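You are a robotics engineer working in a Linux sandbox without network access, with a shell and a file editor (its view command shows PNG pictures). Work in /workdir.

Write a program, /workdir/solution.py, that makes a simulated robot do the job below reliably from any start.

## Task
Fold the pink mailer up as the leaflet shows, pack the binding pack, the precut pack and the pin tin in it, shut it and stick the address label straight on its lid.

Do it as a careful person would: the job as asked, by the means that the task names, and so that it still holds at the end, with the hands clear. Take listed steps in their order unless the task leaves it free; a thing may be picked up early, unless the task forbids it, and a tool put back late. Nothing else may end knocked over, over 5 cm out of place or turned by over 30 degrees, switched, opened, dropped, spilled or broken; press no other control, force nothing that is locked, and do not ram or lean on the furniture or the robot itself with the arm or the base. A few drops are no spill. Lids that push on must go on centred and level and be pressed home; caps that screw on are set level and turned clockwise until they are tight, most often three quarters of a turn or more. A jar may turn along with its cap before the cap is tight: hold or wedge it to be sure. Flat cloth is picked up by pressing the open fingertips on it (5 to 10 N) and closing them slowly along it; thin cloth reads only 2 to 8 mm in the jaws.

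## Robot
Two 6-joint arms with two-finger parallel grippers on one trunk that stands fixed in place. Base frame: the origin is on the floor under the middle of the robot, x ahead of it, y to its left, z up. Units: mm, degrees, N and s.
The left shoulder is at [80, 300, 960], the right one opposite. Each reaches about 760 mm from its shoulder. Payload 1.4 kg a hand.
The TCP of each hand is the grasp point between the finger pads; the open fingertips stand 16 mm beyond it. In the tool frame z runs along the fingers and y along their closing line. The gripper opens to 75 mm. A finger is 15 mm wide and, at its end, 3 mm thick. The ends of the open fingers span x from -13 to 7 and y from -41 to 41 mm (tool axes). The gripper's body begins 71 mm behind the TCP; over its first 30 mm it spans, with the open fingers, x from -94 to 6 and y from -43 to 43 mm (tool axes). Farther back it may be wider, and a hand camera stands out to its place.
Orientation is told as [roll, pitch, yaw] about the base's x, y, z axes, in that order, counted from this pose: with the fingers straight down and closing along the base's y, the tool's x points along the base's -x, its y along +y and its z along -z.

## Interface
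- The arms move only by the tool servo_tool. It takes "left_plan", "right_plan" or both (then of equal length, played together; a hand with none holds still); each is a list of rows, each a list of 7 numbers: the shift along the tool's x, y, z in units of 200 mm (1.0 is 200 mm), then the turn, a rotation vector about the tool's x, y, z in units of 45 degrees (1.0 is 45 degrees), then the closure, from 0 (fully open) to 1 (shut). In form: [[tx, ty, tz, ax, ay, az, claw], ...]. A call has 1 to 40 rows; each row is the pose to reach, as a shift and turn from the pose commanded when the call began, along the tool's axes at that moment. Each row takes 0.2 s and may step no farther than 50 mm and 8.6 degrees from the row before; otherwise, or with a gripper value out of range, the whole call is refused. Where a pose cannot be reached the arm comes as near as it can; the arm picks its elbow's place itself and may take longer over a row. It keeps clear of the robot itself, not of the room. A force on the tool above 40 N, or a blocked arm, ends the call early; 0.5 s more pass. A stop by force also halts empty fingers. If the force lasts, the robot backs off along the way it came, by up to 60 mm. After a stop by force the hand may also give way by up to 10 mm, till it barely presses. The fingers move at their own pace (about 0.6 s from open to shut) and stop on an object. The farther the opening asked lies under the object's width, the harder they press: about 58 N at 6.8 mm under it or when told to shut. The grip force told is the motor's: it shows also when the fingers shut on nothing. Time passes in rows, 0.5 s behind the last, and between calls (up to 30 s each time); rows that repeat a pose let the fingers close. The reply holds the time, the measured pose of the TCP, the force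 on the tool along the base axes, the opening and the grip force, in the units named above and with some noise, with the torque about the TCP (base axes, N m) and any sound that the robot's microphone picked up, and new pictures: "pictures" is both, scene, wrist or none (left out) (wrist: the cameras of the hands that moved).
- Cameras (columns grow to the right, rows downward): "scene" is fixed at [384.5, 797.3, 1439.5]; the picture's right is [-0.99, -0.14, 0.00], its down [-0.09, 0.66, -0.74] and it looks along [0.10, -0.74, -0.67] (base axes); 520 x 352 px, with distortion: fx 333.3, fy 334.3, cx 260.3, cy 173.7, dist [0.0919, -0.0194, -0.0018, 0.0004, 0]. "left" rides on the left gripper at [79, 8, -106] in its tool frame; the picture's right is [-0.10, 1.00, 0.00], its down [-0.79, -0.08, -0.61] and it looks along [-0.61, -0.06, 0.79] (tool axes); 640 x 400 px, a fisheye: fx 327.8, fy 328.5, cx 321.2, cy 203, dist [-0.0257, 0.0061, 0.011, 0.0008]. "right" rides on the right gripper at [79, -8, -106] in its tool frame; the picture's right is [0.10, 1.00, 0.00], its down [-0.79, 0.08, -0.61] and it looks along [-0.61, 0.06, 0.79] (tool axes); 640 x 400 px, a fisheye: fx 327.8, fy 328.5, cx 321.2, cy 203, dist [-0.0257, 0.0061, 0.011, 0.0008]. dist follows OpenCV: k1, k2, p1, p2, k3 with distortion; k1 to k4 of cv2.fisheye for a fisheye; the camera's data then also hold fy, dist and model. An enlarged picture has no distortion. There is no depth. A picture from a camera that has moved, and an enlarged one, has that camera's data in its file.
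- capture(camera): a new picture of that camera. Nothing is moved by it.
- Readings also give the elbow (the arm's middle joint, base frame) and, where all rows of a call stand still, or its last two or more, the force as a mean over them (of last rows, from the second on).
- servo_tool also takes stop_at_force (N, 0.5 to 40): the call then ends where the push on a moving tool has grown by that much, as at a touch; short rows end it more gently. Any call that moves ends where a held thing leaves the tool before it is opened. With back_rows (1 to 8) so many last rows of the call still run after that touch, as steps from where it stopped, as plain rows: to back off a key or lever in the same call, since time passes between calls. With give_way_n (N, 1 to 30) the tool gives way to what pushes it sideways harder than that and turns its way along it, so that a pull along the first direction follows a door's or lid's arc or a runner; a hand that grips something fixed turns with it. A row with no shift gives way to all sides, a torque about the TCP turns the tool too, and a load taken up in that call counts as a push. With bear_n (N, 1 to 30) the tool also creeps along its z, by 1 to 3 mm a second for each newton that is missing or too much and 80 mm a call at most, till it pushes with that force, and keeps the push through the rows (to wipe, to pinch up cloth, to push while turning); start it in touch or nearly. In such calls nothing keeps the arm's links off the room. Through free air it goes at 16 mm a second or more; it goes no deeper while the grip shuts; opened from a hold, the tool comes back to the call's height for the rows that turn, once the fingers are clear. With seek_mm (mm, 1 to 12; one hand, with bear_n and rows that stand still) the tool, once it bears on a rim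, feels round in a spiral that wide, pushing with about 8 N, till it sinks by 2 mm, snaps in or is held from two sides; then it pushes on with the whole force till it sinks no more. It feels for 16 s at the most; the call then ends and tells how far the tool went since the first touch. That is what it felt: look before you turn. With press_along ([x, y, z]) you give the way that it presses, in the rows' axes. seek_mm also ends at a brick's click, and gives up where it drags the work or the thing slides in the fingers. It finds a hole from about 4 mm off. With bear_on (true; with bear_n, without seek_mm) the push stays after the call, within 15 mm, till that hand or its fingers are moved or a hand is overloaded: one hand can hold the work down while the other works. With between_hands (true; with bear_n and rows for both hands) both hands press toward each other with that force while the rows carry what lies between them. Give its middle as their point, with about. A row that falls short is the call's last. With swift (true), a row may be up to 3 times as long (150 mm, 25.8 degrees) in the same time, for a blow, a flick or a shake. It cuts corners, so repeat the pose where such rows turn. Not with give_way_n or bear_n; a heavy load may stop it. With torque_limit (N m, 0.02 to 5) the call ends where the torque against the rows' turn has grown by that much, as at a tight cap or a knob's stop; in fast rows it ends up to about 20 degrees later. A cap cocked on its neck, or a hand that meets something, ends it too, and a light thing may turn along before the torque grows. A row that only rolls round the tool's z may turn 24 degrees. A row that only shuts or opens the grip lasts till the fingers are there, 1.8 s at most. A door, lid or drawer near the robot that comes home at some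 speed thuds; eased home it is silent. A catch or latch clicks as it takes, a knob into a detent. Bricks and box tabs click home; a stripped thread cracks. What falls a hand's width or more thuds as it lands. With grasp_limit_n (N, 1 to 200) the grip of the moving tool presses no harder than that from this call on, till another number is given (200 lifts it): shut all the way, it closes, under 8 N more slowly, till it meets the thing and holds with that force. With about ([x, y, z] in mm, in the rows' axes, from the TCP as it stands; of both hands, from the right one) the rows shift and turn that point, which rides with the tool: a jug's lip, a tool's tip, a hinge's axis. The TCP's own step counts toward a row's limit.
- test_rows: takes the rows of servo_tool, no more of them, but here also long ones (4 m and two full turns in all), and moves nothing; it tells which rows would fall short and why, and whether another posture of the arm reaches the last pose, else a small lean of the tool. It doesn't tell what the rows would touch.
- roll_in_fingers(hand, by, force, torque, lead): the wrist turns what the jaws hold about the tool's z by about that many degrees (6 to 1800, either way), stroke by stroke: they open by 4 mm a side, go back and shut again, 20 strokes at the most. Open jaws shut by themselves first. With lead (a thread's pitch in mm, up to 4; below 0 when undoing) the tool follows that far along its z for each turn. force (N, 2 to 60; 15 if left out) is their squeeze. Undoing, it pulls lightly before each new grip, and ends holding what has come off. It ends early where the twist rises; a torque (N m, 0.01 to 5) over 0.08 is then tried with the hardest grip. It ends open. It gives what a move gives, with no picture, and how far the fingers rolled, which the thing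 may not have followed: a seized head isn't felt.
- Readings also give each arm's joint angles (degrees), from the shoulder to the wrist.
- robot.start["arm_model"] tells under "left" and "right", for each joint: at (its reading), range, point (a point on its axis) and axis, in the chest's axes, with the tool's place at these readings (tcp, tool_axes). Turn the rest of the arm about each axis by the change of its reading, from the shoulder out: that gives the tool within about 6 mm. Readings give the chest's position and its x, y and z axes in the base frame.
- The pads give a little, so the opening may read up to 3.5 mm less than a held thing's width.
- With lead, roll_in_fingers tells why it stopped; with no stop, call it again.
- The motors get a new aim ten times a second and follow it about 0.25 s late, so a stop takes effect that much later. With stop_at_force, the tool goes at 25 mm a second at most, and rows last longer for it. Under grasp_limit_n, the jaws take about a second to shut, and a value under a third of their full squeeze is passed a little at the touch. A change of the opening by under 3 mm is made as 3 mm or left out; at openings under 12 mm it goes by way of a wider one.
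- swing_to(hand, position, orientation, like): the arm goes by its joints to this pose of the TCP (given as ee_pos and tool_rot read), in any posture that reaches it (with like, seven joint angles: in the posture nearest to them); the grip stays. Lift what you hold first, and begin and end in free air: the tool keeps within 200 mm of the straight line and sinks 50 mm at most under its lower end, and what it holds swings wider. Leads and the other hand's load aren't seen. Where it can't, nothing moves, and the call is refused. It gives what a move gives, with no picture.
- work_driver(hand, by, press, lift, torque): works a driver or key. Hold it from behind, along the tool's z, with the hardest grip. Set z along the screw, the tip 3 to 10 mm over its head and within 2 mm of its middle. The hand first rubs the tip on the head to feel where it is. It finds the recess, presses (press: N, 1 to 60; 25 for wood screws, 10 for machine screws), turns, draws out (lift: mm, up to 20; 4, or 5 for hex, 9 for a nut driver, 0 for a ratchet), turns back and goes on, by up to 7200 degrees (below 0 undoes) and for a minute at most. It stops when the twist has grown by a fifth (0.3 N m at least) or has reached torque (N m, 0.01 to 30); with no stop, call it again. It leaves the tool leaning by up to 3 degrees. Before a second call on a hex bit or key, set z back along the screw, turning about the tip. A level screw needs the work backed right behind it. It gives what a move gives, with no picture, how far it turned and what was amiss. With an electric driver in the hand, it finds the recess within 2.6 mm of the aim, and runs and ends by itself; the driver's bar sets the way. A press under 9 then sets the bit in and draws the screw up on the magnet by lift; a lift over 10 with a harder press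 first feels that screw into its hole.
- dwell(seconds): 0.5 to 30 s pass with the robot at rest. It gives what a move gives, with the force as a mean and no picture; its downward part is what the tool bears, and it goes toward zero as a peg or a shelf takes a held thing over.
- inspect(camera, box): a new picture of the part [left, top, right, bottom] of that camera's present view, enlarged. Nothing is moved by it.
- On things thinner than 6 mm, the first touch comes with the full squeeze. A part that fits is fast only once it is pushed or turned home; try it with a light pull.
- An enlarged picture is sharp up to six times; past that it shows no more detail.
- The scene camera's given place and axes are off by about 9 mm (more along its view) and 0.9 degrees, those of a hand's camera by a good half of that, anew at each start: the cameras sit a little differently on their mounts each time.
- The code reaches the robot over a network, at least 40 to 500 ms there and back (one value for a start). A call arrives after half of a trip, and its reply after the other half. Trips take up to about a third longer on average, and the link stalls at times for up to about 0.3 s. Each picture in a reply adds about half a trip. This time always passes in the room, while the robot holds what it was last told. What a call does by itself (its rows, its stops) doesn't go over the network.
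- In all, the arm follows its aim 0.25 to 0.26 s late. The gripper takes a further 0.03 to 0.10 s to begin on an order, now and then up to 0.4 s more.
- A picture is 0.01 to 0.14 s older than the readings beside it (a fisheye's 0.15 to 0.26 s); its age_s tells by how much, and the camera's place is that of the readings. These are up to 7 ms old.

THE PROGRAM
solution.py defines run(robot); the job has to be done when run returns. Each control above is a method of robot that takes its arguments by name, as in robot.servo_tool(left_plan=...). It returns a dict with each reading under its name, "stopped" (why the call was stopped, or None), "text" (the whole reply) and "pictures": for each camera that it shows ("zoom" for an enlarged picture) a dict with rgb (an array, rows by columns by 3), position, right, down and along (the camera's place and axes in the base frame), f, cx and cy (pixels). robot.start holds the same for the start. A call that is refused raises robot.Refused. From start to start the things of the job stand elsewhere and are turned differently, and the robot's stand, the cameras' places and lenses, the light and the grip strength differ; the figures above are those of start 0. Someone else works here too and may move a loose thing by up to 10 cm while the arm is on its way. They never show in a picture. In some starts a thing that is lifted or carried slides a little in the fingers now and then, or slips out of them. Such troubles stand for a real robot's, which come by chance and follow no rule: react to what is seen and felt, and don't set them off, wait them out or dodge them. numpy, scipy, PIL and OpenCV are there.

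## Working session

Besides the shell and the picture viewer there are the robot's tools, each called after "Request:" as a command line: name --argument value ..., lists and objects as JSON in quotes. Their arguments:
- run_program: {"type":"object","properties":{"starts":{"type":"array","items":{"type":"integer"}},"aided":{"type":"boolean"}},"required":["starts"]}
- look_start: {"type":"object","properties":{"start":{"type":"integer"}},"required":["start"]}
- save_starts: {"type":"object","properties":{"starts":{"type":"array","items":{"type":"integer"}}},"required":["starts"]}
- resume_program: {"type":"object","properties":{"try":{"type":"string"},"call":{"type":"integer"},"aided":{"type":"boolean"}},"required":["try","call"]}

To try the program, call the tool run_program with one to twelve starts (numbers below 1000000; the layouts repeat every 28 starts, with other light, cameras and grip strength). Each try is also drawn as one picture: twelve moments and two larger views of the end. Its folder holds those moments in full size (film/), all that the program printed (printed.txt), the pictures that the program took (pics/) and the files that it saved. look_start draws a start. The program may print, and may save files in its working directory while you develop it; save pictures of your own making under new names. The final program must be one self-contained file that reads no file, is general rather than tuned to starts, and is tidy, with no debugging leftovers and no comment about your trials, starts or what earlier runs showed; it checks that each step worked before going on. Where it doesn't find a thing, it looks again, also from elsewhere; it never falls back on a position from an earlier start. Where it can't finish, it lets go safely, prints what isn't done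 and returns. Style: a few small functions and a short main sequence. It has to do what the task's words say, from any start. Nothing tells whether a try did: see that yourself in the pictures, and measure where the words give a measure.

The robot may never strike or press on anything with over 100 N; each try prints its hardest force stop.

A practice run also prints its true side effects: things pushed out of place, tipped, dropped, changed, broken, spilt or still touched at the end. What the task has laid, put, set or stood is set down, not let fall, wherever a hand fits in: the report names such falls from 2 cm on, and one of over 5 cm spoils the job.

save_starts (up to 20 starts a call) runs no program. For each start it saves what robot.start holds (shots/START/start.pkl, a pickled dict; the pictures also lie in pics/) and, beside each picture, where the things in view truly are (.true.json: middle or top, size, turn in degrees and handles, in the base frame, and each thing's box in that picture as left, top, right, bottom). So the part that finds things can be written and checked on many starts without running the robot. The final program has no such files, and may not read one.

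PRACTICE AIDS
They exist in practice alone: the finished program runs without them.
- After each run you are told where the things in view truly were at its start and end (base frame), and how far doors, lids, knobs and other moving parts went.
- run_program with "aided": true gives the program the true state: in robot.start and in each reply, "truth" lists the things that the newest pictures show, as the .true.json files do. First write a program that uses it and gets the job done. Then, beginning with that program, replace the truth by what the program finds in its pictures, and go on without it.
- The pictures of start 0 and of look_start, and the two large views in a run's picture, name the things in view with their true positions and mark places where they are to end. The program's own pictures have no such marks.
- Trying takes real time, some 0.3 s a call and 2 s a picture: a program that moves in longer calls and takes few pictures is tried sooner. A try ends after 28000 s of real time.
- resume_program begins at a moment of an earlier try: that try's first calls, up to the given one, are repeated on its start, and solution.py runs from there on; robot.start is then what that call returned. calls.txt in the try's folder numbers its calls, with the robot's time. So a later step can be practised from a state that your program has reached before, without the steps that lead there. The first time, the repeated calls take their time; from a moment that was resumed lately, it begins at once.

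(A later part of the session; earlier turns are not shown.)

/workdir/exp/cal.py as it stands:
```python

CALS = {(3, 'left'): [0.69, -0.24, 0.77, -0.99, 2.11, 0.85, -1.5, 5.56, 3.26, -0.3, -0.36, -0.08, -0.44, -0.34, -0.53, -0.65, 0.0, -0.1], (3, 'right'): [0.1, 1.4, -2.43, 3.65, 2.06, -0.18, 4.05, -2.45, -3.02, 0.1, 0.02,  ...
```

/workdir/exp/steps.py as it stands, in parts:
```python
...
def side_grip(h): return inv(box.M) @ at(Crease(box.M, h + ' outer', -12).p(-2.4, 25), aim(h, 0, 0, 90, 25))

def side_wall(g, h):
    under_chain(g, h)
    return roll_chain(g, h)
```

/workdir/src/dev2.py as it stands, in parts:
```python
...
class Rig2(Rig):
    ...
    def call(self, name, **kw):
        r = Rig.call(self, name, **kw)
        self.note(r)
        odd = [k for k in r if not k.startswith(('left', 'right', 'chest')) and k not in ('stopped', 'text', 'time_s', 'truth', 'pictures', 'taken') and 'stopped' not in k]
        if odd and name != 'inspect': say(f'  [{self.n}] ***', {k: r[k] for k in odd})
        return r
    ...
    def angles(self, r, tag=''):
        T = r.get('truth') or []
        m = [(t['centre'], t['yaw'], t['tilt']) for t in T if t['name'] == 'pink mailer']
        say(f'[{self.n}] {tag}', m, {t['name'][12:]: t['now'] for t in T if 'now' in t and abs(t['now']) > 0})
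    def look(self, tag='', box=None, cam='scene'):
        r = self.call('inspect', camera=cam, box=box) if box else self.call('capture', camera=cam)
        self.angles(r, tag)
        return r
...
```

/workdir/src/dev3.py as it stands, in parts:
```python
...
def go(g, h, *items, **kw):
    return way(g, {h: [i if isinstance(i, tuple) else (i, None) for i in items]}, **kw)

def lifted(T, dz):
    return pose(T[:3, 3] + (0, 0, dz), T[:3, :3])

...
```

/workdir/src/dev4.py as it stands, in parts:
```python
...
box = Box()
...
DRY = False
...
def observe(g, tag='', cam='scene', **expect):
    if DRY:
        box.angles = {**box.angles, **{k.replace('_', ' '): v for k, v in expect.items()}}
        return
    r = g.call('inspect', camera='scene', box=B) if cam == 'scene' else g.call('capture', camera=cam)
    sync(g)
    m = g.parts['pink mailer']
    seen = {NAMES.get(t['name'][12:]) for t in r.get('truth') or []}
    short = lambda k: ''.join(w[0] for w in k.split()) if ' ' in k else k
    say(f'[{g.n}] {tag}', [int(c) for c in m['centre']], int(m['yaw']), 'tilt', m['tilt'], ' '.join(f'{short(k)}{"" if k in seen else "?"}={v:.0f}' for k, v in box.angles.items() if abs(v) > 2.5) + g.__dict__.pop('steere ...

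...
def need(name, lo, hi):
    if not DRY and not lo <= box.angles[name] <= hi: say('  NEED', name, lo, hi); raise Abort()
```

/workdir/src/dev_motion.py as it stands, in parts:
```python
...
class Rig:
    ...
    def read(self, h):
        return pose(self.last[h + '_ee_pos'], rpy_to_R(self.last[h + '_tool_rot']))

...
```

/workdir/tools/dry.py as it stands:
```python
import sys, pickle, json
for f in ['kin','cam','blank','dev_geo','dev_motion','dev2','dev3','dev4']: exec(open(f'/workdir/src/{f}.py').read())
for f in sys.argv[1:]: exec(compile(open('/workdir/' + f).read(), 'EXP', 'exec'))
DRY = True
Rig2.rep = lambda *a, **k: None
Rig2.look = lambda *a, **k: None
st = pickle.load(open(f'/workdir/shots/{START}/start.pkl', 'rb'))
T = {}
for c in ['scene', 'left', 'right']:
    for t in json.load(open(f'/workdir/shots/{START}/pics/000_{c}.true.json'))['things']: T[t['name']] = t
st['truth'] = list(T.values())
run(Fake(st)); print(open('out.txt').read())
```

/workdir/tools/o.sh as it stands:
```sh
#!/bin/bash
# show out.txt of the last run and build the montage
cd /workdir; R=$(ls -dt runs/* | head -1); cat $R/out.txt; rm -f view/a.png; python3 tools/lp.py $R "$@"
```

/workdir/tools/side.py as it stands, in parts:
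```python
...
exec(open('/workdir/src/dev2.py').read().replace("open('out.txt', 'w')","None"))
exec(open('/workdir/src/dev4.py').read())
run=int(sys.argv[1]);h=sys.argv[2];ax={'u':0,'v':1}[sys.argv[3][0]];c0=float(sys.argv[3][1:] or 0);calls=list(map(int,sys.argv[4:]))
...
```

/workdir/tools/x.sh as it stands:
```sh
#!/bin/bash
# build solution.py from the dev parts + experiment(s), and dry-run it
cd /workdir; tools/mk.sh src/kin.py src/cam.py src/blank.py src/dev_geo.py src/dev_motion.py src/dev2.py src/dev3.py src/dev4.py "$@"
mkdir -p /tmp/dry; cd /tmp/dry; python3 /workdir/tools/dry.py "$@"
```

```bash
cd /workdir
cat > exp/e23.py <<'E'
RESUME = (45, 334)
def main(g):
    box.G = side_grip('left'); box.angles['right back ear'] = 90
    T = side_wall(g, 'right')
    go(g, 'right', lifted(T, 100))
    T = box.M @ box.G
    go(g, 'left', T, (T, 25), hold=2); go(g, 'left', lifted(T, 100)); observe(g, 'up'); g.look('', None, 'left'); g.look('', None, 'right')
E
python3 - <<'E'
s=open('/workdir/src/dev4.py').read()
s=s.replace("""    short = lambda k""","""    box.seen = seen
    short = lambda k""")
s=s.replace("if not DRY and not lo <= box.angles[name] <= hi:","if not DRY and name in box.seen and not lo <= box.angles[name] <= hi:")
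open('/workdir/src/dev4.py','w').write(s)
E
tools/x.sh exp/steps.py exp/e23.py
```

```text
  [335] *** {'arm_model': {'left': {'at': [17.89, 16.14, 0.0, 91.68, 72.27, 89.55, 17.91], 'range': [[-148.0, 173.0], [-88.0, 118.0], [0.0, 0.0], [2.0, 175.0], [-88.0, 88.0], [2.0, 178.0], [-118.0, 118.0]], 'point': [[60.0, 300.0, -40.9], [79.0, 293.8, 0.0], [79.0, 293.8, 0.0], [148.9, 271.3, 253.6], [388.3, 194.0, 235.7], [425.8, 181.9, 161.7], [388.1, 193.8, 126.4]], 'axis': [[0.0, 0.0, -1.0], [0.3072, 0.9516, 0.0], [0.0, 0.0, 0.0], [0.3072, 0.9516, 0.0], [0.3072, 0.9516, 0.0], [0.9516, -0.3072, -0.0016], [0.0039, 0.007, 1.0]], 'slides': [False, False, False, False, False, False, False], 'tcp': [343.5, 192.9, -4.4], 'tool_axes': [[-1.0, -0.0003, 0.0039], [-0.0003, 1.0, -0.007], [-0.0039, -0.007, -1.0]]}, 'right': {'at': [35.45, 23.62, 0.0, 81.81, 75.97, 89.73, 35.26], 'range': [[-148.0, 173.0], [-88.0, 118.0], [0.0, 0.0], [2.0, 175.0], [-88.0, 88.0], [2.0, 178.0], [-118.0, 118.0]], 'point': [[60.0, -300.0, -40.9], [76.3, -288.4, 0.0], [76.3, -288.4, 0.0], [162.4, -227.0, 241.9], [367.8, -80.8, 234.5], [398.5, -59.0, 159.6], [365.6, -82.2, 125.3]], 'axis': [[0.0, 0.0, 1.0], [-0.58, 0.8146, 0.0], [0.0, 0.0, 0.0], [-0.58, 0.8146, 0.0], [-0.58, 0.8146, 0.0], [-0.8144, -0.5798, 0.0245], [-0.0227, -0.0103, -0.9997]], 'slides': [False, False, False, False, False, False, False], 'tcp': [318.6, -83.7, -4.7], 'tool_axes': [[-0.9997, -0.0032, 0.0228], [-0.0034, 0.9999, -0.0102], [-0.0227, -0.0103, -0.9997]]}}}
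  [336] *** {'arm_model': {'left': {'at': [17.89, 16.14, 0.0, 91.68, 72.27, 89.55, 17.91], 'range': [[-148.0, 173.0], [-88.0, 118.0], [0.0, 0.0], [2.0, 175.0], [-88.0, 88.0], [2.0, 178.0], [-118.0, 118.0]], 'point': [[60.0, 300.0, -40.9], [79.0, 293.8, 0.0], [79.0, 293.8, 0.0], [148.9, 271.3, 253.6], [388.3, 194.0, 235.7], [425.8, 181.9, 161.7], [388.1, 193.8, 126.4]], 'axis': [[0.0, 0.0, -1.0], [0.3072, 0.9516, 0.0], [0.0, 0.0, 0.0], [0.3072, 0.9516, 0.0], [0.3072, 0.9516, 0.0], [0.9516, -0.3072, -0.0016], [0.0039, 0.007, 1.0]], 'slides': [False, False, False, False, False, False, False], 'tcp': [343.5, 192.9, -4.4], 'tool_axes': [[-1.0, -0.0003, 0.0039], [-0.0003, 1.0, -0.007], [-0.0039, -0.007, -1.0]]}, 'right': {'at': [35.45, 23.62, 0.0, 81.81, 75.97, 89.73, 35.26], 'range': [[-148.0, 173.0], [-88.0, 118.0], [0.0, 0.0], [2.0, 175.0], [-88.0, 88.0], [2.0, 178.0], [-118.0, 118.0]], 'point': [[60.0, -300.0, -40.9], [76.3, -288.4, 0.0], [76.3, -288.4, 0.0], [162.4, -227.0, 241.9], [367.8, -80.8, 234.5], [398.5, -59.0, 159.6], [365.6, -82.2, 125.3]], 'axis': [[0.0, 0.0, 1.0], [-0.58, 0.8146, 0.0], [0.0, 0.0, 0.0], [-0.58, 0.8146, 0.0], [-0.58, 0.8146, 0.0], [-0.8144, -0.5798, 0.0245], [-0.0227, -0.0103, -0.9997]], 'slides': [False, False, False, False, False, False, False], 'tcp': [318.6, -83.7, -4.7], 'tool_axes': [[-0.9997, -0.0032, 0.0228], [-0.0034, 0.9999, -0.0102], [-0.0227, -0.0103, -0.9997]]}}}
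  [337] *** {'arm_model': {'left': {'at': [17.89, 16.14, 0.0, 91.68, 72.27, 89.55, 17.91], 'range': [[-148.0, 173.0], [-88.0, 118.0], [0.0, 0.0], [2.0, 175.0], [-88.0, 88.0], [2.0, 178.0], [-118.0, 118.0]], 'point': [[60.0, 300.0, -40.9], [79.0, 293.8, 0.0], [79.0, 293.8, 0.0], [148.9, 271.3, 253.6], [388.3, 194.0, 235.7], [425.8, 181.9, 161.7], [388.1, 193.8, 126.4]], 'axis': [[0.0, 0.0, -1.0], [0.3072, 0.9516, 0.0], [0.0, 0.0, 0.0], [0.3072, 0.9516, 0.0], [0.3072, 0.9516, 0.0], [0.9516, -0.3072, -0.0016], [0.0039, 0.007, 1.0]], 'slides': [False, False, False, False, False, False, False], 'tcp': [343.5, 192.9, -4.4], 'tool_axes': [[-1.0, -0.0003, 0.0039], [-0.0003, 1.0, -0.007], [-0.0039, -0.007, -1.0]]}, 'right': {'at': [35.45, 23.62, 0.0, 81.81, 75.97, 89.73, 35.26], 'range': [[-148.0, 173.0], [-88.0, 118.0], [0.0, 0.0], [2.0, 175.0], [-88.0, 88.0], [2.0, 178.0], [-118.0, 118.0]], 'point': [[60.0, -300.0, -40.9], [76.3, -288.4, 0.0], [76.3, -288.4, 0.0], [162.4, -227.0, 241.9], [367.8, -80.8, 234.5], [398.5, -59.0, 159.6], [365.6, -82.2, 125.3]], 'axis': [[0.0, 0.0, 1.0], [-0.58, 0.8146, 0.0], [0.0, 0.0, 0.0], [-0.58, 0.8146, 0.0], [-0.58, 0.8146, 0.0], [-0.8144, -0.5798, 0.0245], [-0.0227, -0.0103, -0.9997]], 'slides': [False, False, False, False, False, False, False], 'tcp': [318.6, -83.7, -4.7], 'tool_axes': [[-0.9997, -0.0032, 0.0228], [-0.0034, 0.9999, -0.0102], [-0.0227, -0.0103, -0.9997]]}}}
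  [338] *** {'arm_model': {'left': {'at': [17.89, 16.14, 0.0, 91.68, 72.27, 89.55, 17.91], 'range': [[-148.0, 173.0], [-88.0, 118.0], [0.0, 0.0], [2.0, 175.0], [-88.0, 88.0], [2.0, 178.0], [-118.0, 118.0]], 'point': [[60.0, 300.0, -40.9], [79.0, 293.8, 0.0], [79.0, 293.8, 0.0], [148.9, 271.3, 253.6], [388.3, 194.0, 235.7], [425.8, 181.9, 161.7], [388.1, 193.8, 126.4]], 'axis': [[0.0, 0.0, -1.0], [0.3072, 0.9516, 0.0], [0.0, 0.0, 0.0], [0.3072, 0.9516, 0.0], [0.3072, 0.9516, 0.0], [0.9516, -0.3072, -0.0016], [0.0039, 0.007, 1.0]], 'slides': [False, False, False, False, False, False, False], 'tcp': [343.5, 192.9, -4.4], 'tool_axes': [[-1.0, -0.0003, 0.0039], [-0.0003, 1.0, -0.007], [-0.0039, -0.007, -1.0]]}, 'right': {'at': [35.45, 23.62, 0.0, 81.81, 75.97, 89.73, 35.26], 'range': [[-148.0, 173.0], [-88.0, 118.0], [0.0, 0.0], [2.0, 175.0], [-88.0, 88.0], [2.0, 178.0], [-118.0, 118.0]], 'point': [[60.0, -300.0, -40.9], [76.3, -288.4, 0.0], [76.3, -288.4, 0.0], [162.4, -227.0, 241.9], [367.8, -80.8, 234.5], [398.5, -59.0, 159.6], [365.6, -82.2, 125.3]], 'axis': [[0.0, 0.0, 1.0], [-0.58, 0.8146, 0.0], [0.0, 0.0, 0.0], [-0.58, 0.8146, 0.0], [-0.58, 0.8146, 0.0], [-0.8144, -0.5798, 0.0245], [-0.0227, -0.0103, -0.9997]], 'slides': [False, False, False, False, False, False, False], 'tcp': [318.6, -83.7, -4.7], 'tool_axes': [[-0.9997, -0.0032, 0.0228], [-0.0034, 0.9999, -0.0102], [-0.0227, -0.0103, -0.9997]]}}}
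  [339] *** {'arm_model': {'left': {'at': [17.89, 16.14, 0.0, 91.68, 72.27, 89.55, 17.91], 'range': [[-148.0, 173.0], [-88.0, 118.0], [0.0, 0.0], [2.0, 175.0], [-88.0, 88.0], [2.0, 178.0], [-118.0, 118.0]], 'point': [[60.0, 300.0, -40.9], [79.0, 293.8, 0.0], [79.0, 293.8, 0.0], [148.9, 271.3, 253.6], [388.3, 194.0, 235.7], [425.8, 181.9, 161.7], [388.1, 193.8, 126.4]], 'axis': [[0.0, 0.0, -1.0], [0.3072, 0.9516, 0.0], [0.0, 0.0, 0.0], [0.3072, 0.9516, 0.0], [0.3072, 0.9516, 0.0], [0.9516, -0.3072, -0.0016], [0.0039, 0.007, 1.0]], 'slides': [False, False, False, False, False, False, False], 'tcp': [343.5, 192.9, -4.4], 'tool_axes': [[-1.0, -0.0003, 0.0039], [-0.0003, 1.0, -0.007], [-0.0039, -0.007, -1.0]]}, 'right': {'at': [35.45, 23.62, 0.0, 81.81, 75.97, 89.73, 35.26], 'range': [[-148.0, 173.0], [-88.0, 118.0], [0.0, 0.0], [2.0, 175.0], [-88.0, 88.0], [2.0, 178.0], [-118.0, 118.0]], 'point': [[60.0, -300.0, -40.9], [76.3, -288.4, 0.0], [76.3, -288.4, 0.0], [162.4, -227.0, 241.9], [367.8, -80.8, 234.5], [398.5, -59.0, 159.6], [365.6, -82.2, 125.3]], 'axis': [[0.0, 0.0, 1.0], [-0.58, 0.8146, 0.0], [0.0, 0.0, 0.0], [-0.58, 0.8146, 0.0], [-0.58, 0.8146, 0.0], [-0.8144, -0.5798, 0.0245], [-0.0227, -0.0103, -0.9997]], 'slides': [False, False, False, False, False, False, False], 'tcp': [318.6, -83.7, -4.7], 'tool_axes': [[-0.9997, -0.0032, 0.0228], [-0.0034, 0.9999, -0.0102], [-0.0227, -0.0103, -0.9997]]}}}
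  [340] *** {'arm_model': {'left': {'at': [17.89, 16.14, 0.0, 91.68, 72.27, 89.55, 17.91], 'range': [[-148.0, 173.0], [-88.0, 118.0], [0.0, 0.0], [2.0, 175.0], [-88.0, 88.0], [2.0, 178.0], [-118.0, 118.0]], 'point': [[60.0, 300.0, -40.9], [79.0, 293.8, 0.0], [79.0, 293.8, 0.0], [148.9, 271.3, 253.6], [388.3, 194.0, 235.7], [425.8, 181.9, 161.7], [388.1, 193.8, 126.4]], 'axis': [[0.0, 0.0, -1.0], [0.3072, 0.9516, 0.0], [0.0, 0.0, 0.0], [0.3072, 0.9516, 0.0], [0.3072, 0.9516, 0.0], [0.9516, -0.3072, -0.0016], [0.0039, 0.007, 1.0]], 'slides': [False, False, False, False, False, False, False], 'tcp': [343.5, 192.9, -4.4], 'tool_axes': [[-1.0, -0.0003, 0.0039], [-0.0003, 1.0, -0.007], [-0.0039, -0.007, -1.0]]}, 'right': {'at': [35.45, 23.62, 0.0, 81.81, 75.97, 89.73, 35.26], 'range': [[-148.0, 173.0], [-88.0, 118.0], [0.0, 0.0], [2.0, 175.0], [-88.0, 88.0], [2.0, 178.0], [-118.0, 118.0]], 'point': [[60.0, -300.0, -40.9], [76.3, -288.4, 0.0], [76.3, -288.4, 0.0], [162.4, -227.0, 241.9], [367.8, -80.8, 234.5], [398.5, -59.0, 159.6], [365.6, -82.2, 125.3]], 'axis': [[0.0, 0.0, 1.0], [-0.58, 0.8146, 0.0], [0.0, 0.0, 0.0], [-0.58, 0.8146, 0.0], [-0.58, 0.8146, 0.0], [-0.8144, -0.5798, 0.0245], [-0.0227, -0.0103, -0.9997]], 'slides': [False, False, False, False, False, False, False], 'tcp': [318.6, -83.7, -4.7], 'tool_axes': [[-0.9997, -0.0032, 0.0228], [-0.0034, 0.9999, -0.0102], [-0.0227, -0.0103, -0.9997]]}}}
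  [341] *** {'arm_model': {'left': {'at': [17.89, 16.14, 0.0, 91.68, 72.27, 89.55, 17.91], 'range': [[-148.0, 173.0], [-88.0, 118.0], [0.0, 0.0], [2.0, 175.0], [-88.0, 88.0], [2.0, 178.0], [-118.0, 118.0]], 'point': [[60.0, 300.0, -40.9], [79.0, 293.8, 0.0], [79.0, 293.8, 0.0], [148.9, 271.3, 253.6], [388.3, 194.0, 235.7], [425.8, 181.9, 161.7], [388.1, 193.8, 126.4]], 'axis': [[0.0, 0.0, -1.0], [0.3072, 0.9516, 0.0], [0.0, 0.0, 0.0], [0.3072, 0.9516, 0.0], [0.3072, 0.9516, 0.0], [0.9516, -0.3072, -0.0016], [0.0039, 0.007, 1.0]], 'slides': [False, False, False, False, False, False, False], 'tcp': [343.5, 192.9, -4.4], 'tool_axes': [[-1.0, -0.0003, 0.0039], [-0.0003, 1.0, -0.007], [-0.0039, -0.007, -1.0]]}, 'right': {'at': [35.45, 23.62, 0.0, 81.81, 75.97, 89.73, 35.26], 'range': [[-148.0, 173.0], [-88.0, 118.0], [0.0, 0.0], [2.0, 175.0], [-88.0, 88.0], [2.0, 178.0], [-118.0, 118.0]], 'point': [[60.0, -300.0, -40.9], [76.3, -288.4, 0.0], [76.3, -288.4, 0.0], [162.4, -227.0, 241.9], [367.8, -80.8, 234.5], [398.5, -59.0, 159.6], [365.6, -82.2, 125.3]], 'axis': [[0.0, 0.0, 1.0], [-0.58, 0.8146, 0.0], [0.0, 0.0, 0.0], [-0.58, 0.8146, 0.0], [-0.58, 0.8146, 0.0], [-0.8144, -0.5798, 0.0245], [-0.0227, -0.0103, -0.9997]], 'slides': [False, False, False, False, False, False, False], 'tcp': [318.6, -83.7, -4.7], 'tool_axes': [[-0.9997, -0.0032, 0.0228], [-0.0034, 0.9999, -0.0102], [-0.0227, -0.0103, -0.9997]]}}}
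  [342] *** {'arm_model': {'left': {'at': [17.89, 16.14, 0.0, 91.68, 72.27, 89.55, 17.91], 'range': [[-148.0, 173.0], [-88.0, 118.0], [0.0, 0.0], [2.0, 175.0], [-88.0, 88.0], [2.0, 178.0], [-118.0, 118.0]], 'point': [[60.0, 300.0, -40.9], [79.0, 293.8, 0.0], [79.0, 293.8, 0.0], [148.9, 271.3, 253.6], [388.3, 194.0, 235.7], [425.8, 181.9, 161.7], [388.1, 193.8, 126.4]], 'axis': [[0.0, 0.0, -1.0], [0.3072, 0.9516, 0.0], [0.0, 0.0, 0.0], [0.3072, 0.9516, 0.0], [0.3072, 0.9516, 0.0], [0.9516, -0.3072, -0.0016], [0.0039, 0.007, 1.0]], 'slides': [False, False, False, False, False, False, False], 'tcp': [343.5, 192.9, -4.4], 'tool_axes': [[-1.0, -0.0003, 0.0039], [-0.0003, 1.0, -0.007], [-0.0039, -0.007, -1.0]]}, 'right': {'at': [35.45, 23.62, 0.0, 81.81, 75.97, 89.73, 35.26], 'range': [[-148.0, 173.0], [-88.0, 118.0], [0.0, 0.0], [2.0, 175.0], [-88.0, 88.0], [2.0, 178.0], [-118.0, 118.0]], 'point': [[60.0, -300.0, -40.9], [76.3, -288.4, 0.0], [76.3, -288.4, 0.0], [162.4, -227.0, 241.9], [367.8, -80.8, 234.5], [398.5, -59.0, 159.6], [365.6, -82.2, 125.3]], 'axis': [[0.0, 0.0, 1.0], [-0.58, 0.8146, 0.0], [0.0, 0.0, 0.0], [-0.58, 0.8146, 0.0], [-0.58, 0.8146, 0.0], [-0.8144, -0.5798, 0.0245], [-0.0227, -0.0103, -0.9997]], 'slides': [False, False, False, False, False, False, False], 'tcp': [318.6, -83.7, -4.7], 'tool_axes': [[-0.9997, -0.0032, 0.0228], [-0.0034, 0.9999, -0.0102], [-0.0227, -0.0103, -0.9997]]}}}
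  [343] *** {'arm_model': {'left': {'at': [17.89, 16.14, 0.0, 91.68, 72.27, 89.55, 17.91], 'range': [[-148.0, 173.0], [-88.0, 118.0], [0.0, 0.0], [2.0, 175.0], [-88.0, 88.0], [2.0, 178.0], [-118.0, 118.0]], 'point': [[60.0, 300.0, -40.9], [79.0, 293.8, 0.0], [79.0, 293.8, 0.0], [148.9, 271.3, 253.6], [388.3, 194.0, 235.7], [425.8, 181.9, 161.7], [388.1, 193.8, 126.4]], 'axis': [[0.0, 0.0, -1.0], [0.3072, 0.9516, 0.0], [0.0, 0.0, 0.0], [0.3072, 0.9516, 0.0], [0.3072, 0.9516, 0.0], [0.9516, -0.3072, -0.0016], [0.0039, 0.007, 1.0]], 'slides': [False, False, False, False, False, False, False], 'tcp': [343.5, 192.9, -4.4], 'tool_axes': [[-1.0, -0.0003, 0.0039], [-0.0003, 1.0, -0.007], [-0.0039, -0.007, -1.0]]}, 'right': {'at': [35.45, 23.62, 0.0, 81.81, 75.97, 89.73, 35.26], 'range': [[-148.0, 173.0], [-88.0, 118.0], [0.0, 0.0], [2.0, 175.0], [-88.0, 88.0], [2.0, 178.0], [-118.0, 118.0]], 'point': [[60.0, -300.0, -40.9], [76.3, -288.4, 0.0], [76.3, -288.4, 0.0], [162.4, -227.0, 241.9], [367.8, -80.8, 234.5], [398.5, -59.0, 159.6], [365.6, -82.2, 125.3]], 'axis': [[0.0, 0.0, 1.0], [-0.58, 0.8146, 0.0], [0.0, 0.0, 0.0], [-0.58, 0.8146, 0.0], [-0.58, 0.8146, 0.0], [-0.8144, -0.5798, 0.0245], [-0.0227, -0.0103, -0.9997]], 'slides': [False, False, False, False, False, False, False], 'tcp': [318.6, -83.7, -4.7], 'tool_axes': [[-0.9997, -0.0032, 0.0228], [-0.0034, 0.9999, -0.0102], [-0.0227, -0.0103, -0.9997]]}}}
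  [344] *** {'arm_model': {'left': {'at': [17.89, 16.14, 0.0, 91.68, 72.27, 89.55, 17.91], 'range': [[-148.0, 173.0], [-88.0, 118.0], [0.0, 0.0], [2.0, 175.0], [-88.0, 88.0], [2.0, 178.0], [-118.0, 118.0]], 'point': [[60.0, 300.0, -40.9], [79.0, 293.8, 0.0], [79.0, 293.8, 0.0], [148.9, 271.3, 253.6], [388.3, 194.0, 235.7], [425.8, 181.9, 161.7], [388.1, 193.8, 126.4]], 'axis': [[0.0, 0.0, -1.0], [0.3072, 0.9516, 0.0], [0.0, 0.0, 0.0], [0.3072, 0.9516, 0.0], [0.3072, 0.9516, 0.0], [0.9516, -0.3072, -0.0016], [0.0039, 0.007, 1.0]], 'slides': [False, False, False, False, False, False, False], 'tcp': [343.5, 192.9, -4.4], 'tool_axes': [[-1.0, -0.0003, 0.0039], [-0.0003, 1.0, -0.007], [-0.0039, -0.007, -1.0]]}, 'right': {'at': [35.45, 23.62, 0.0, 81.81, 75.97, 89.73, 35.26], 'range': [[-148.0, 173.0], [-88.0, 118.0], [0.0, 0.0], [2.0, 175.0], [-88.0, 88.0], [2.0, 178.0], [-118.0, 118.0]], 'point': [[60.0, -300.0, -40.9], [76.3, -288.4, 0.0], [76.3, -288.4, 0.0], [162.4, -227.0, 241.9], [367.8, -80.8, 234.5], [398.5, -59.0, 159.6], [365.6, -82.2, 125.3]], 'axis': [[0.0, 0.0, 1.0], [-0.58, 0.8146, 0.0], [0.0, 0.0, 0.0], [-0.58, 0.8146, 0.0], [-0.58, 0.8146, 0.0], [-0.8144, -0.5798, 0.0245], [-0.0227, -0.0103, -0.9997]], 'slides': [False, False, False, False, False, False, False], 'tcp': [318.6, -83.7, -4.7], 'tool_axes': [[-0.9997, -0.0032, 0.0228], [-0.0034, 0.9999, -0.0102], [-0.0227, -0.0103, -0.9997]]}}}
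  [345] *** {'arm_model': {'left': {'at': [17.89, 16.14, 0.0, 91.68, 72.27, 89.55, 17.91], 'range': [[-148.0, 173.0], [-88.0, 118.0], [0.0, 0.0], [2.0, 175.0], [-88.0, 88.0], [2.0, 178.0], [-118.0, 118.0]], 'point': [[60.0, 300.0, -40.9], [79.0, 293.8, 0.0], [79.0, 293.8, 0.0], [148.9, 271.3, 253.6], [388.3, 194.0, 235.7], [425.8, 181.9, 161.7], [388.1, 193.8, 126.4]], 'axis': [[0.0, 0.0, -1.0], [0.3072, 0.9516, 0.0], [0.0, 0.0, 0.0], [0.3072, 0.9516, 0.0], [0.3072, 0.9516, 0.0], [0.9516, -0.3072, -0.0016], [0.0039, 0.007, 1.0]], 'slides': [False, False, False, False, False, False, False], 'tcp': [343.5, 192.9, -4.4], 'tool_axes': [[-1.0, -0.0003, 0.0039], [-0.0003, 1.0, -0.007], [-0.0039, -0.007, -1.0]]}, 'right': {'at': [35.45, 23.62, 0.0, 81.81, 75.97, 89.73, 35.26], 'range': [[-148.0, 173.0], [-88.0, 118.0], [0.0, 0.0], [2.0, 175.0], [-88.0, 88.0], [2.0, 178.0], [-118.0, 118.0]], 'point': [[60.0, -300.0, -40.9], [76.3, -288.4, 0.0], [76.3, -288.4, 0.0], [162.4, -227.0, 241.9], [367.8, -80.8, 234.5], [398.5, -59.0, 159.6], [365.6, -82.2, 125.3]], 'axis': [[0.0, 0.0, 1.0], [-0.58, 0.8146, 0.0], [0.0, 0.0, 0.0], [-0.58, 0.8146, 0.0], [-0.58, 0.8146, 0.0], [-0.8144, -0.5798, 0.0245], [-0.0227, -0.0103, -0.9997]], 'slides': [False, False, False, False, False, False, False], 'tcp': [318.6, -83.7, -4.7], 'tool_axes': [[-0.9997, -0.0032, 0.0228], [-0.0034, 0.9999, -0.0102], [-0.0227, -0.0103, -0.9997]]}}}
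< truncated lines 12-21 >
..., 173.0], [-88.0, 118.0], [0.0, 0.0], [2.0, 175.0], [-88.0, 88.0], [2.0, 178.0], [-118.0, 118.0]], 'point': [[60.0, 300.0, -40.9], [79.0, 293.8, 0.0], [79.0, 293.8, 0.0], [148.9, 271.3, 253.6], [388.3, 194.0, 235.7], [425.8, 181.9, 161.7], [388.1, 193.8, 126.4]], 'axis': [[0.0, 0.0, -1.0], [0.3072, 0.9516, 0.0], [0.0, 0.0, 0.0], [0.3072, 0.9516, 0.0], [0.3072, 0.9516, 0.0], [0.9516, -0.3072, -0.0016], [0.0039, 0.007, 1.0]], 'slides': [False, False, False, False, False, False, False], 'tcp': [343.5, 192.9, -4.4], 'tool_axes': [[-1.0, -0.0003, 0.0039], [-0.0003, 1.0, -0.007], [-0.0039, -0.007, -1.0]]}, 'right': {'at': [35.45, 23.62, 0.0, 81.81, 75.97, 89.73, 35.26], 'range': [[-148.0, 173.0], [-88.0, 118.0], [0.0, 0.0], [2.0, 175.0], [-88.0, 88.0], [2.0, 178.0], [-118.0, 118.0]], 'point': [[60.0, -300.0, -40.9], [76.3, -288.4, 0.0], [76.3, -288.4, 0.0], [162.4, -227.0, 241.9], [367.8, -80.8, 234.5], [398.5, -59.0, 159.6], [365.6, -82.2, 125.3]], 'axis': [[0.0, 0.0, 1.0], [-0.58, 0.8146, 0.0], [0.0, 0.0, 0.0], [-0.58, 0.8146, 0.0], [-0.58, 0.8146, 0.0], [-0.8144, -0.5798, 0.0245], [-0.0227, -0.0103, -0.9997]], 'slides': [False, False, False, False, False, False, False], 'tcp': [318.6, -83.7, -4.7], 'tool_axes': [[-0.9997, -0.0032, 0.0228], [-0.0034, 0.9999, -0.0102], [-0.0227, -0.0103, -0.9997]]}}}
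  [356] *** {'arm_model': {'left': {'at': [17.89, 16.14, 0.0, 91.68, 72.27, 89.55, 17.91], 'range': [[-148.0, 173.0], [-88.0, 118.0], [0.0, 0.0], [2.0, 175.0], [-88.0, 88.0], [2.0, 178.0], [-118.0, 118.0]], 'point': [[60.0, 300.0, -40.9], [79.0, 293.8, 0.0], [79.0, 293.8, 0.0], [148.9, 271.3, 253.6], [388.3, 194.0, 235.7], [425.8, 181.9, 161.7], [388.1, 193.8, 126.4]], 'axis': [[0.0, 0.0, -1.0], [0.3072, 0.9516, 0.0], [0.0, 0.0, 0.0], [0.3072, 0.9516, 0.0], [0.3072, 0.9516, 0.0], [0.9516, -0.3072, -0.0016], [0.0039, 0.007, 1.0]], 'slides': [False, False, False, False, False, False, False], 'tcp': [343.5, 192.9, -4.4], 'tool_axes': [[-1.0, -0.0003, 0.0039], [-0.0003, 1.0, -0.007], [-0.0039, -0.007, -1.0]]}, 'right': {'at': [35.45, 23.62, 0.0, 81.81, 75.97, 89.73, 35.26], 'range': [[-148.0, 173.0], [-88.0, 118.0], [0.0, 0.0], [2.0, 175.0], [-88.0, 88.0], [2.0, 178.0], [-118.0, 118.0]], 'point': [[60.0, -300.0, -40.9], [76.3, -288.4, 0.0], [76.3, -288.4, 0.0], [162.4, -227.0, 241.9], [367.8, -80.8, 234.5], [398.5, -59.0, 159.6], [365.6, -82.2, 125.3]], 'axis': [[0.0, 0.0, 1.0], [-0.58, 0.8146, 0.0], [0.0, 0.0, 0.0], [-0.58, 0.8146, 0.0], [-0.58, 0.8146, 0.0], [-0.8144, -0.5798, 0.0245], [-0.0227, -0.0103, -0.9997]], 'slides': [False, False, False, False, False, False, False], 'tcp': [318.6, -83.7, -4.7], 'tool_axes': [[-0.9997, -0.0032, 0.0228], [-0.0034, 0.9999, -0.0102], [-0.0227, -0.0103, -0.9997]]}}}
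   audit side wall right {'right inner': (0, 6), 'right top': (0, 6), 'right outer': (0, 6), 'right front ear': (3, 6), 'right back ear': (8, 11), 'base': (8, 37), 'table': (9, 37)}
  [357] *** {'arm_model': {'left': {'at': [17.89, 16.14, 0.0, 91.68, 72.27, 89.55, 17.91], 'range': [[-148.0, 173.0], [-88.0, 118.0], [0.0, 0.0], [2.0, 175.0], [-88.0, 88.0], [2.0, 178.0], [-118.0, 118.0]], 'point': [[60.0, 300.0, -40.9], [79.0, 293.8, 0.0], [79.0, 293.8, 0.0], [148.9, 271.3, 253.6], [388.3, 194.0, 235.7], [425.8, 181.9, 161.7], [388.1, 193.8, 126.4]], 'axis': [[0.0, 0.0, -1.0], [0.3072, 0.9516, 0.0], [0.0, 0.0, 0.0], [0.3072, 0.9516, 0.0], [0.3072, 0.9516, 0.0], [0.9516, -0.3072, -0.0016], [0.0039, 0.007, 1.0]], 'slides': [False, False, False, False, False, False, False], 'tcp': [343.5, 192.9, -4.4], 'tool_axes': [[-1.0, -0.0003, 0.0039], [-0.0003, 1.0, -0.007], [-0.0039, -0.007, -1.0]]}, 'right': {'at': [35.45, 23.62, 0.0, 81.81, 75.97, 89.73, 35.26], 'range': [[-148.0, 173.0], [-88.0, 118.0], [0.0, 0.0], [2.0, 175.0], [-88.0, 88.0], [2.0, 178.0], [-118.0, 118.0]], 'point': [[60.0, -300.0, -40.9], [76.3, -288.4, 0.0], [76.3, -288.4, 0.0], [162.4, -227.0, 241.9], [367.8, -80.8, 234.5], [398.5, -59.0, 159.6], [365.6, -82.2, 125.3]], 'axis': [[0.0, 0.0, 1.0], [-0.58, 0.8146, 0.0], [0.0, 0.0, 0.0], [-0.58, 0.8146, 0.0], [-0.58, 0.8146, 0.0], [-0.8144, -0.5798, 0.0245], [-0.0227, -0.0103, -0.9997]], 'slides': [False, False, False, False, False, False, False], 'tcp': [318.6, -83.7, -4.7], 'tool_axes': [[-0.9997, -0.0032, 0.0228], [-0.0034, 0.9999, -0.0102], [-0.0227, -0.0103, -0.9997]]}}}
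  [358] *** {'arm_model': {'left': {'at': [17.89, 16.14, 0.0, 91.68, 72.27, 89.55, 17.91], 'range': [[-148.0, 173.0], [-88.0, 118.0], [0.0, 0.0], [2.0, 175.0], [-88.0, 88.0], [2.0, 178.0], [-118.0, 118.0]], 'point': [[60.0, 300.0, -40.9], [79.0, 293.8, 0.0], [79.0, 293.8, 0.0], [148.9, 271.3, 253.6], [388.3, 194.0, 235.7], [425.8, 181.9, 161.7], [388.1, 193.8, 126.4]], 'axis': [[0.0, 0.0, -1.0], [0.3072, 0.9516, 0.0], [0.0, 0.0, 0.0], [0.3072, 0.9516, 0.0], [0.3072, 0.9516, 0.0], [0.9516, -0.3072, -0.0016], [0.0039, 0.007, 1.0]], 'slides': [False, False, False, False, False, False, False], 'tcp': [343.5, 192.9, -4.4], 'tool_axes': [[-1.0, -0.0003, 0.0039], [-0.0003, 1.0, -0.007], [-0.0039, -0.007, -1.0]]}, 'right': {'at': [35.45, 23.62, 0.0, 81.81, 75.97, 89.73, 35.26], 'range': [[-148.0, 173.0], [-88.0, 118.0], [0.0, 0.0], [2.0, 175.0], [-88.0, 88.0], [2.0, 178.0], [-118.0, 118.0]], 'point': [[60.0, -300.0, -40.9], [76.3, -288.4, 0.0], [76.3, -288.4, 0.0], [162.4, -227.0, 241.9], [367.8, -80.8, 234.5], [398.5, -59.0, 159.6], [365.6, -82.2, 125.3]], 'axis': [[0.0, 0.0, 1.0], [-0.58, 0.8146, 0.0], [0.0, 0.0, 0.0], [-0.58, 0.8146, 0.0], [-0.58, 0.8146, 0.0], [-0.8144, -0.5798, 0.0245], [-0.0227, -0.0103, -0.9997]], 'slides': [False, False, False, False, False, False, False], 'tcp': [318.6, -83.7, -4.7], 'tool_axes': [[-0.9997, -0.0032, 0.0228], [-0.0034, 0.9999, -0.0102], [-0.0227, -0.0103, -0.9997]]}}}
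  [359] *** {'arm_model': {'left': {'at': [17.89, 16.14, 0.0, 91.68, 72.27, 89.55, 17.91], 'range': [[-148.0, 173.0], [-88.0, 118.0], [0.0, 0.0], [2.0, 175.0], [-88.0, 88.0], [2.0, 178.0], [-118.0, 118.0]], 'point': [[60.0, 300.0, -40.9], [79.0, 293.8, 0.0], [79.0, 293.8, 0.0], [148.9, 271.3, 253.6], [388.3, 194.0, 235.7], [425.8, 181.9, 161.7], [388.1, 193.8, 126.4]], 'axis': [[0.0, 0.0, -1.0], [0.3072, 0.9516, 0.0], [0.0, 0.0, 0.0], [0.3072, 0.9516, 0.0], [0.3072, 0.9516, 0.0], [0.9516, -0.3072, -0.0016], [0.0039, 0.007, 1.0]], 'slides': [False, False, False, False, False, False, False], 'tcp': [343.5, 192.9, -4.4], 'tool_axes': [[-1.0, -0.0003, 0.0039], [-0.0003, 1.0, -0.007], [-0.0039, -0.007, -1.0]]}, 'right': {'at': [35.45, 23.62, 0.0, 81.81, 75.97, 89.73, 35.26], 'range': [[-148.0, 173.0], [-88.0, 118.0], [0.0, 0.0], [2.0, 175.0], [-88.0, 88.0], [2.0, 178.0], [-118.0, 118.0]], 'point': [[60.0, -300.0, -40.9], [76.3, -288.4, 0.0], [76.3, -288.4, 0.0], [162.4, -227.0, 241.9], [367.8, -80.8, 234.5], [398.5, -59.0, 159.6], [365.6, -82.2, 125.3]], 'axis': [[0.0, 0.0, 1.0], [-0.58, 0.8146, 0.0], [0.0, 0.0, 0.0], [-0.58, 0.8146, 0.0], [-0.58, 0.8146, 0.0], [-0.8144, -0.5798, 0.0245], [-0.0227, -0.0103, -0.9997]], 'slides': [False, False, False, False, False, False, False], 'tcp': [318.6, -83.7, -4.7], 'tool_axes': [[-0.9997, -0.0032, 0.0228], [-0.0034, 0.9999, -0.0102], [-0.0227, -0.0103, -0.9997]]}}}
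  [360] *** {'arm_model': {'left': {'at': [17.89, 16.14, 0.0, 91.68, 72.27, 89.55, 17.91], 'range': [[-148.0, 173.0], [-88.0, 118.0], [0.0, 0.0], [2.0, 175.0], [-88.0, 88.0], [2.0, 178.0], [-118.0, 118.0]], 'point': [[60.0, 300.0, -40.9], [79.0, 293.8, 0.0], [79.0, 293.8, 0.0], [148.9, 271.3, 253.6], [388.3, 194.0, 235.7], [425.8, 181.9, 161.7], [388.1, 193.8, 126.4]], 'axis': [[0.0, 0.0, -1.0], [0.3072, 0.9516, 0.0], [0.0, 0.0, 0.0], [0.3072, 0.9516, 0.0], [0.3072, 0.9516, 0.0], [0.9516, -0.3072, -0.0016], [0.0039, 0.007, 1.0]], 'slides': [False, False, False, False, False, False, False], 'tcp': [343.5, 192.9, -4.4], 'tool_axes': [[-1.0, -0.0003, 0.0039], [-0.0003, 1.0, -0.007], [-0.0039, -0.007, -1.0]]}, 'right': {'at': [35.45, 23.62, 0.0, 81.81, 75.97, 89.73, 35.26], 'range': [[-148.0, 173.0], [-88.0, 118.0], [0.0, 0.0], [2.0, 175.0], [-88.0, 88.0], [2.0, 178.0], [-118.0, 118.0]], 'point': [[60.0, -300.0, -40.9], [76.3, -288.4, 0.0], [76.3, -288.4, 0.0], [162.4, -227.0, 241.9], [367.8, -80.8, 234.5], [398.5, -59.0, 159.6], [365.6, -82.2, 125.3]], 'axis': [[0.0, 0.0, 1.0], [-0.58, 0.8146, 0.0], [0.0, 0.0, 0.0], [-0.58, 0.8146, 0.0], [-0.58, 0.8146, 0.0], [-0.8144, -0.5798, 0.0245], [-0.0227, -0.0103, -0.9997]], 'slides': [False, False, False, False, False, False, False], 'tcp': [318.6, -83.7, -4.7], 'tool_axes': [[-0.9997, -0.0032, 0.0228], [-0.0034, 0.9999, -0.0102], [-0.0227, -0.0103, -0.9997]]}}}
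  [361] *** {'arm_model': {'left': {'at': [17.89, 16.14, 0.0, 91.68, 72.27, 89.55, 17.91], 'range': [[-148.0, 173.0], [-88.0, 118.0], [0.0, 0.0], [2.0, 175.0], [-88.0, 88.0], [2.0, 178.0], [-118.0, 118.0]], 'point': [[60.0, 300.0, -40.9], [79.0, 293.8, 0.0], [79.0, 293.8, 0.0], [148.9, 271.3, 253.6], [388.3, 194.0, 235.7], [425.8, 181.9, 161.7], [388.1, 193.8, 126.4]], 'axis': [[0.0, 0.0, -1.0], [0.3072, 0.9516, 0.0], [0.0, 0.0, 0.0], [0.3072, 0.9516, 0.0], [0.3072, 0.9516, 0.0], [0.9516, -0.3072, -0.0016], [0.0039, 0.007, 1.0]], 'slides': [False, False, False, False, False, False, False], 'tcp': [343.5, 192.9, -4.4], 'tool_axes': [[-1.0, -0.0003, 0.0039], [-0.0003, 1.0, -0.007], [-0.0039, -0.007, -1.0]]}, 'right': {'at': [35.45, 23.62, 0.0, 81.81, 75.97, 89.73, 35.26], 'range': [[-148.0, 173.0], [-88.0, 118.0], [0.0, 0.0], [2.0, 175.0], [-88.0, 88.0], [2.0, 178.0], [-118.0, 118.0]], 'point': [[60.0, -300.0, -40.9], [76.3, -288.4, 0.0], [76.3, -288.4, 0.0], [162.4, -227.0, 241.9], [367.8, -80.8, 234.5], [398.5, -59.0, 159.6], [365.6, -82.2, 125.3]], 'axis': [[0.0, 0.0, 1.0], [-0.58, 0.8146, 0.0], [0.0, 0.0, 0.0], [-0.58, 0.8146, 0.0], [-0.58, 0.8146, 0.0], [-0.8144, -0.5798, 0.0245], [-0.0227, -0.0103, -0.9997]], 'slides': [False, False, False, False, False, False, False], 'tcp': [318.6, -83.7, -4.7], 'tool_axes': [[-0.9997, -0.0032, 0.0228], [-0.0034, 0.9999, -0.0102], [-0.0227, -0.0103, -0.9997]]}}}
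  [362] *** {'arm_model': {'left': {'at': [17.89, 16.14, 0.0, 91.68, 72.27, 89.55, 17.91], 'range': [[-148.0, 173.0], [-88.0, 118.0], [0.0, 0.0], [2.0, 175.0], [-88.0, 88.0], [2.0, 178.0], [-118.0, 118.0]], 'point': [[60.0, 300.0, -40.9], [79.0, 293.8, 0.0], [79.0, 293.8, 0.0], [148.9, 271.3, 253.6], [388.3, 194.0, 235.7], [425.8, 181.9, 161.7], [388.1, 193.8, 126.4]], 'axis': [[0.0, 0.0, -1.0], [0.3072, 0.9516, 0.0], [0.0, 0.0, 0.0], [0.3072, 0.9516, 0.0], [0.3072, 0.9516, 0.0], [0.9516, -0.3072, -0.0016], [0.0039, 0.007, 1.0]], 'slides': [False, False, False, False, False, False, False], 'tcp': [343.5, 192.9, -4.4], 'tool_axes': [[-1.0, -0.0003, 0.0039], [-0.0003, 1.0, -0.007], [-0.0039, -0.007, -1.0]]}, 'right': {'at': [35.45, 23.62, 0.0, 81.81, 75.97, 89.73, 35.26], 'range': [[-148.0, 173.0], [-88.0, 118.0], [0.0, 0.0], [2.0, 175.0], [-88.0, 88.0], [2.0, 178.0], [-118.0, 118.0]], 'point': [[60.0, -300.0, -40.9], [76.3, -288.4, 0.0], [76.3, -288.4, 0.0], [162.4, -227.0, 241.9], [367.8, -80.8, 234.5], [398.5, -59.0, 159.6], [365.6, -82.2, 125.3]], 'axis': [[0.0, 0.0, 1.0], [-0.58, 0.8146, 0.0], [0.0, 0.0, 0.0], [-0.58, 0.8146, 0.0], [-0.58, 0.8146, 0.0], [-0.8144, -0.5798, 0.0245], [-0.0227, -0.0103, -0.9997]], 'slides': [False, False, False, False, False, False, False], 'tcp': [318.6, -83.7, -4.7], 'tool_axes': [[-0.9997, -0.0032, 0.0228], [-0.0034, 0.9999, -0.0102], [-0.0227, -0.0103, -0.9997]]}}}
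  [363] *** {'arm_model': {'left': {'at': [17.89, 16.14, 0.0, 91.68, 72.27, 89.55, 17.91], 'range': [[-148.0, 173.0], [-88.0, 118.0], [0.0, 0.0], [2.0, 175.0], [-88.0, 88.0], [2.0, 178.0], [-118.0, 118.0]], 'point': [[60.0, 300.0, -40.9], [79.0, 293.8, 0.0], [79.0, 293.8, 0.0], [148.9, 271.3, 253.6], [388.3, 194.0, 235.7], [425.8, 181.9, 161.7], [388.1, 193.8, 126.4]], 'axis': [[0.0, 0.0, -1.0], [0.3072, 0.9516, 0.0], [0.0, 0.0, 0.0], [0.3072, 0.9516, 0.0], [0.3072, 0.9516, 0.0], [0.9516, -0.3072, -0.0016], [0.0039, 0.007, 1.0]], 'slides': [False, False, False, False, False, False, False], 'tcp': [343.5, 192.9, -4.4], 'tool_axes': [[-1.0, -0.0003, 0.0039], [-0.0003, 1.0, -0.007], [-0.0039, -0.007, -1.0]]}, 'right': {'at': [35.45, 23.62, 0.0, 81.81, 75.97, 89.73, 35.26], 'range': [[-148.0, 173.0], [-88.0, 118.0], [0.0, 0.0], [2.0, 175.0], [-88.0, 88.0], [2.0, 178.0], [-118.0, 118.0]], 'point': [[60.0, -300.0, -40.9], [76.3, -288.4, 0.0], [76.3, -288.4, 0.0], [162.4, -227.0, 241.9], [367.8, -80.8, 234.5], [398.5, -59.0, 159.6], [365.6, -82.2, 125.3]], 'axis': [[0.0, 0.0, 1.0], [-0.58, 0.8146, 0.0], [0.0, 0.0, 0.0], [-0.58, 0.8146, 0.0], [-0.58, 0.8146, 0.0], [-0.8144, -0.5798, 0.0245], [-0.0227, -0.0103, -0.9997]], 'slides': [False, False, False, False, False, False, False], 'tcp': [318.6, -83.7, -4.7], 'tool_axes': [[-0.9997, -0.0032, 0.0228], [-0.0034, 0.9999, -0.0102], [-0.0227, -0.0103, -0.9997]]}}}
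  [364] *** {'arm_model': {'left': {'at': [17.89, 16.14, 0.0, 91.68, 72.27, 89.55, 17.91], 'range': [[-148.0, 173.0], [-88.0, 118.0], [0.0, 0.0], [2.0, 175.0], [-88.0, 88.0], [2.0, 178.0], [-118.0, 118.0]], 'point': [[60.0, 300.0, -40.9], [79.0, 293.8, 0.0], [79.0, 293.8, 0.0], [148.9, 271.3, 253.6], [388.3, 194.0, 235.7], [425.8, 181.9, 161.7], [388.1, 193.8, 126.4]], 'axis': [[0.0, 0.0, -1.0], [0.3072, 0.9516, 0.0], [0.0, 0.0, 0.0], [0.3072, 0.9516, 0.0], [0.3072, 0.9516, 0.0], [0.9516, -0.3072, -0.0016], [0.0039, 0.007, 1.0]], 'slides': [False, False, False, False, False, False, False], 'tcp': [343.5, 192.9, -4.4], 'tool_axes': [[-1.0, -0.0003, 0.0039], [-0.0003, 1.0, -0.007], [-0.0039, -0.007, -1.0]]}, 'right': {'at': [35.45, 23.62, 0.0, 81.81, 75.97, 89.73, 35.26], 'range': [[-148.0, 173.0], [-88.0, 118.0], [0.0, 0.0], [2.0, 175.0], [-88.0, 88.0], [2.0, 178.0], [-118.0, 118.0]], 'point': [[60.0, -300.0, -40.9], [76.3, -288.4, 0.0], [76.3, -288.4, 0.0], [162.4, -227.0, 241.9], [367.8, -80.8, 234.5], [398.5, -59.0, 159.6], [365.6, -82.2, 125.3]], 'axis': [[0.0, 0.0, 1.0], [-0.58, 0.8146, 0.0], [0.0, 0.0, 0.0], [-0.58, 0.8146, 0.0], [-0.58, 0.8146, 0.0], [-0.8144, -0.5798, 0.0245], [-0.0227, -0.0103, -0.9997]], 'slides': [False, False, False, False, False, False, False], 'tcp': [318.6, -83.7, -4.7], 'tool_axes': [[-0.9997, -0.0032, 0.0228], [-0.0034, 0.9999, -0.0102], [-0.0227, -0.0103, -0.9997]]}}}
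```

```bash
cd /workdir && sed -i "s/'pictures', 'taken')/'pictures', 'taken', 'arm_model')/" src/dev2.py && sed -i 's#python3 /workdir/tools/dry.py "$@"#python3 /workdir/tools/dry.py "$@" 2>\&1 | cut -c1-260 | tail -40#' tools/x.sh && sed -i 's#cat $R/out.txt#cut -c1-260 $R/out.txt | tail -60#' tools/o.sh && tools/x.sh exp/steps.py exp/e23.py
```

```text
   audit side wall right {'right inner': (0, 6), 'right top': (0, 6), 'right outer': (0, 6), 'right front ear': (3, 6), 'right back ear': (8, 11), 'base': (8, 37), 'table': (9, 37)}
```

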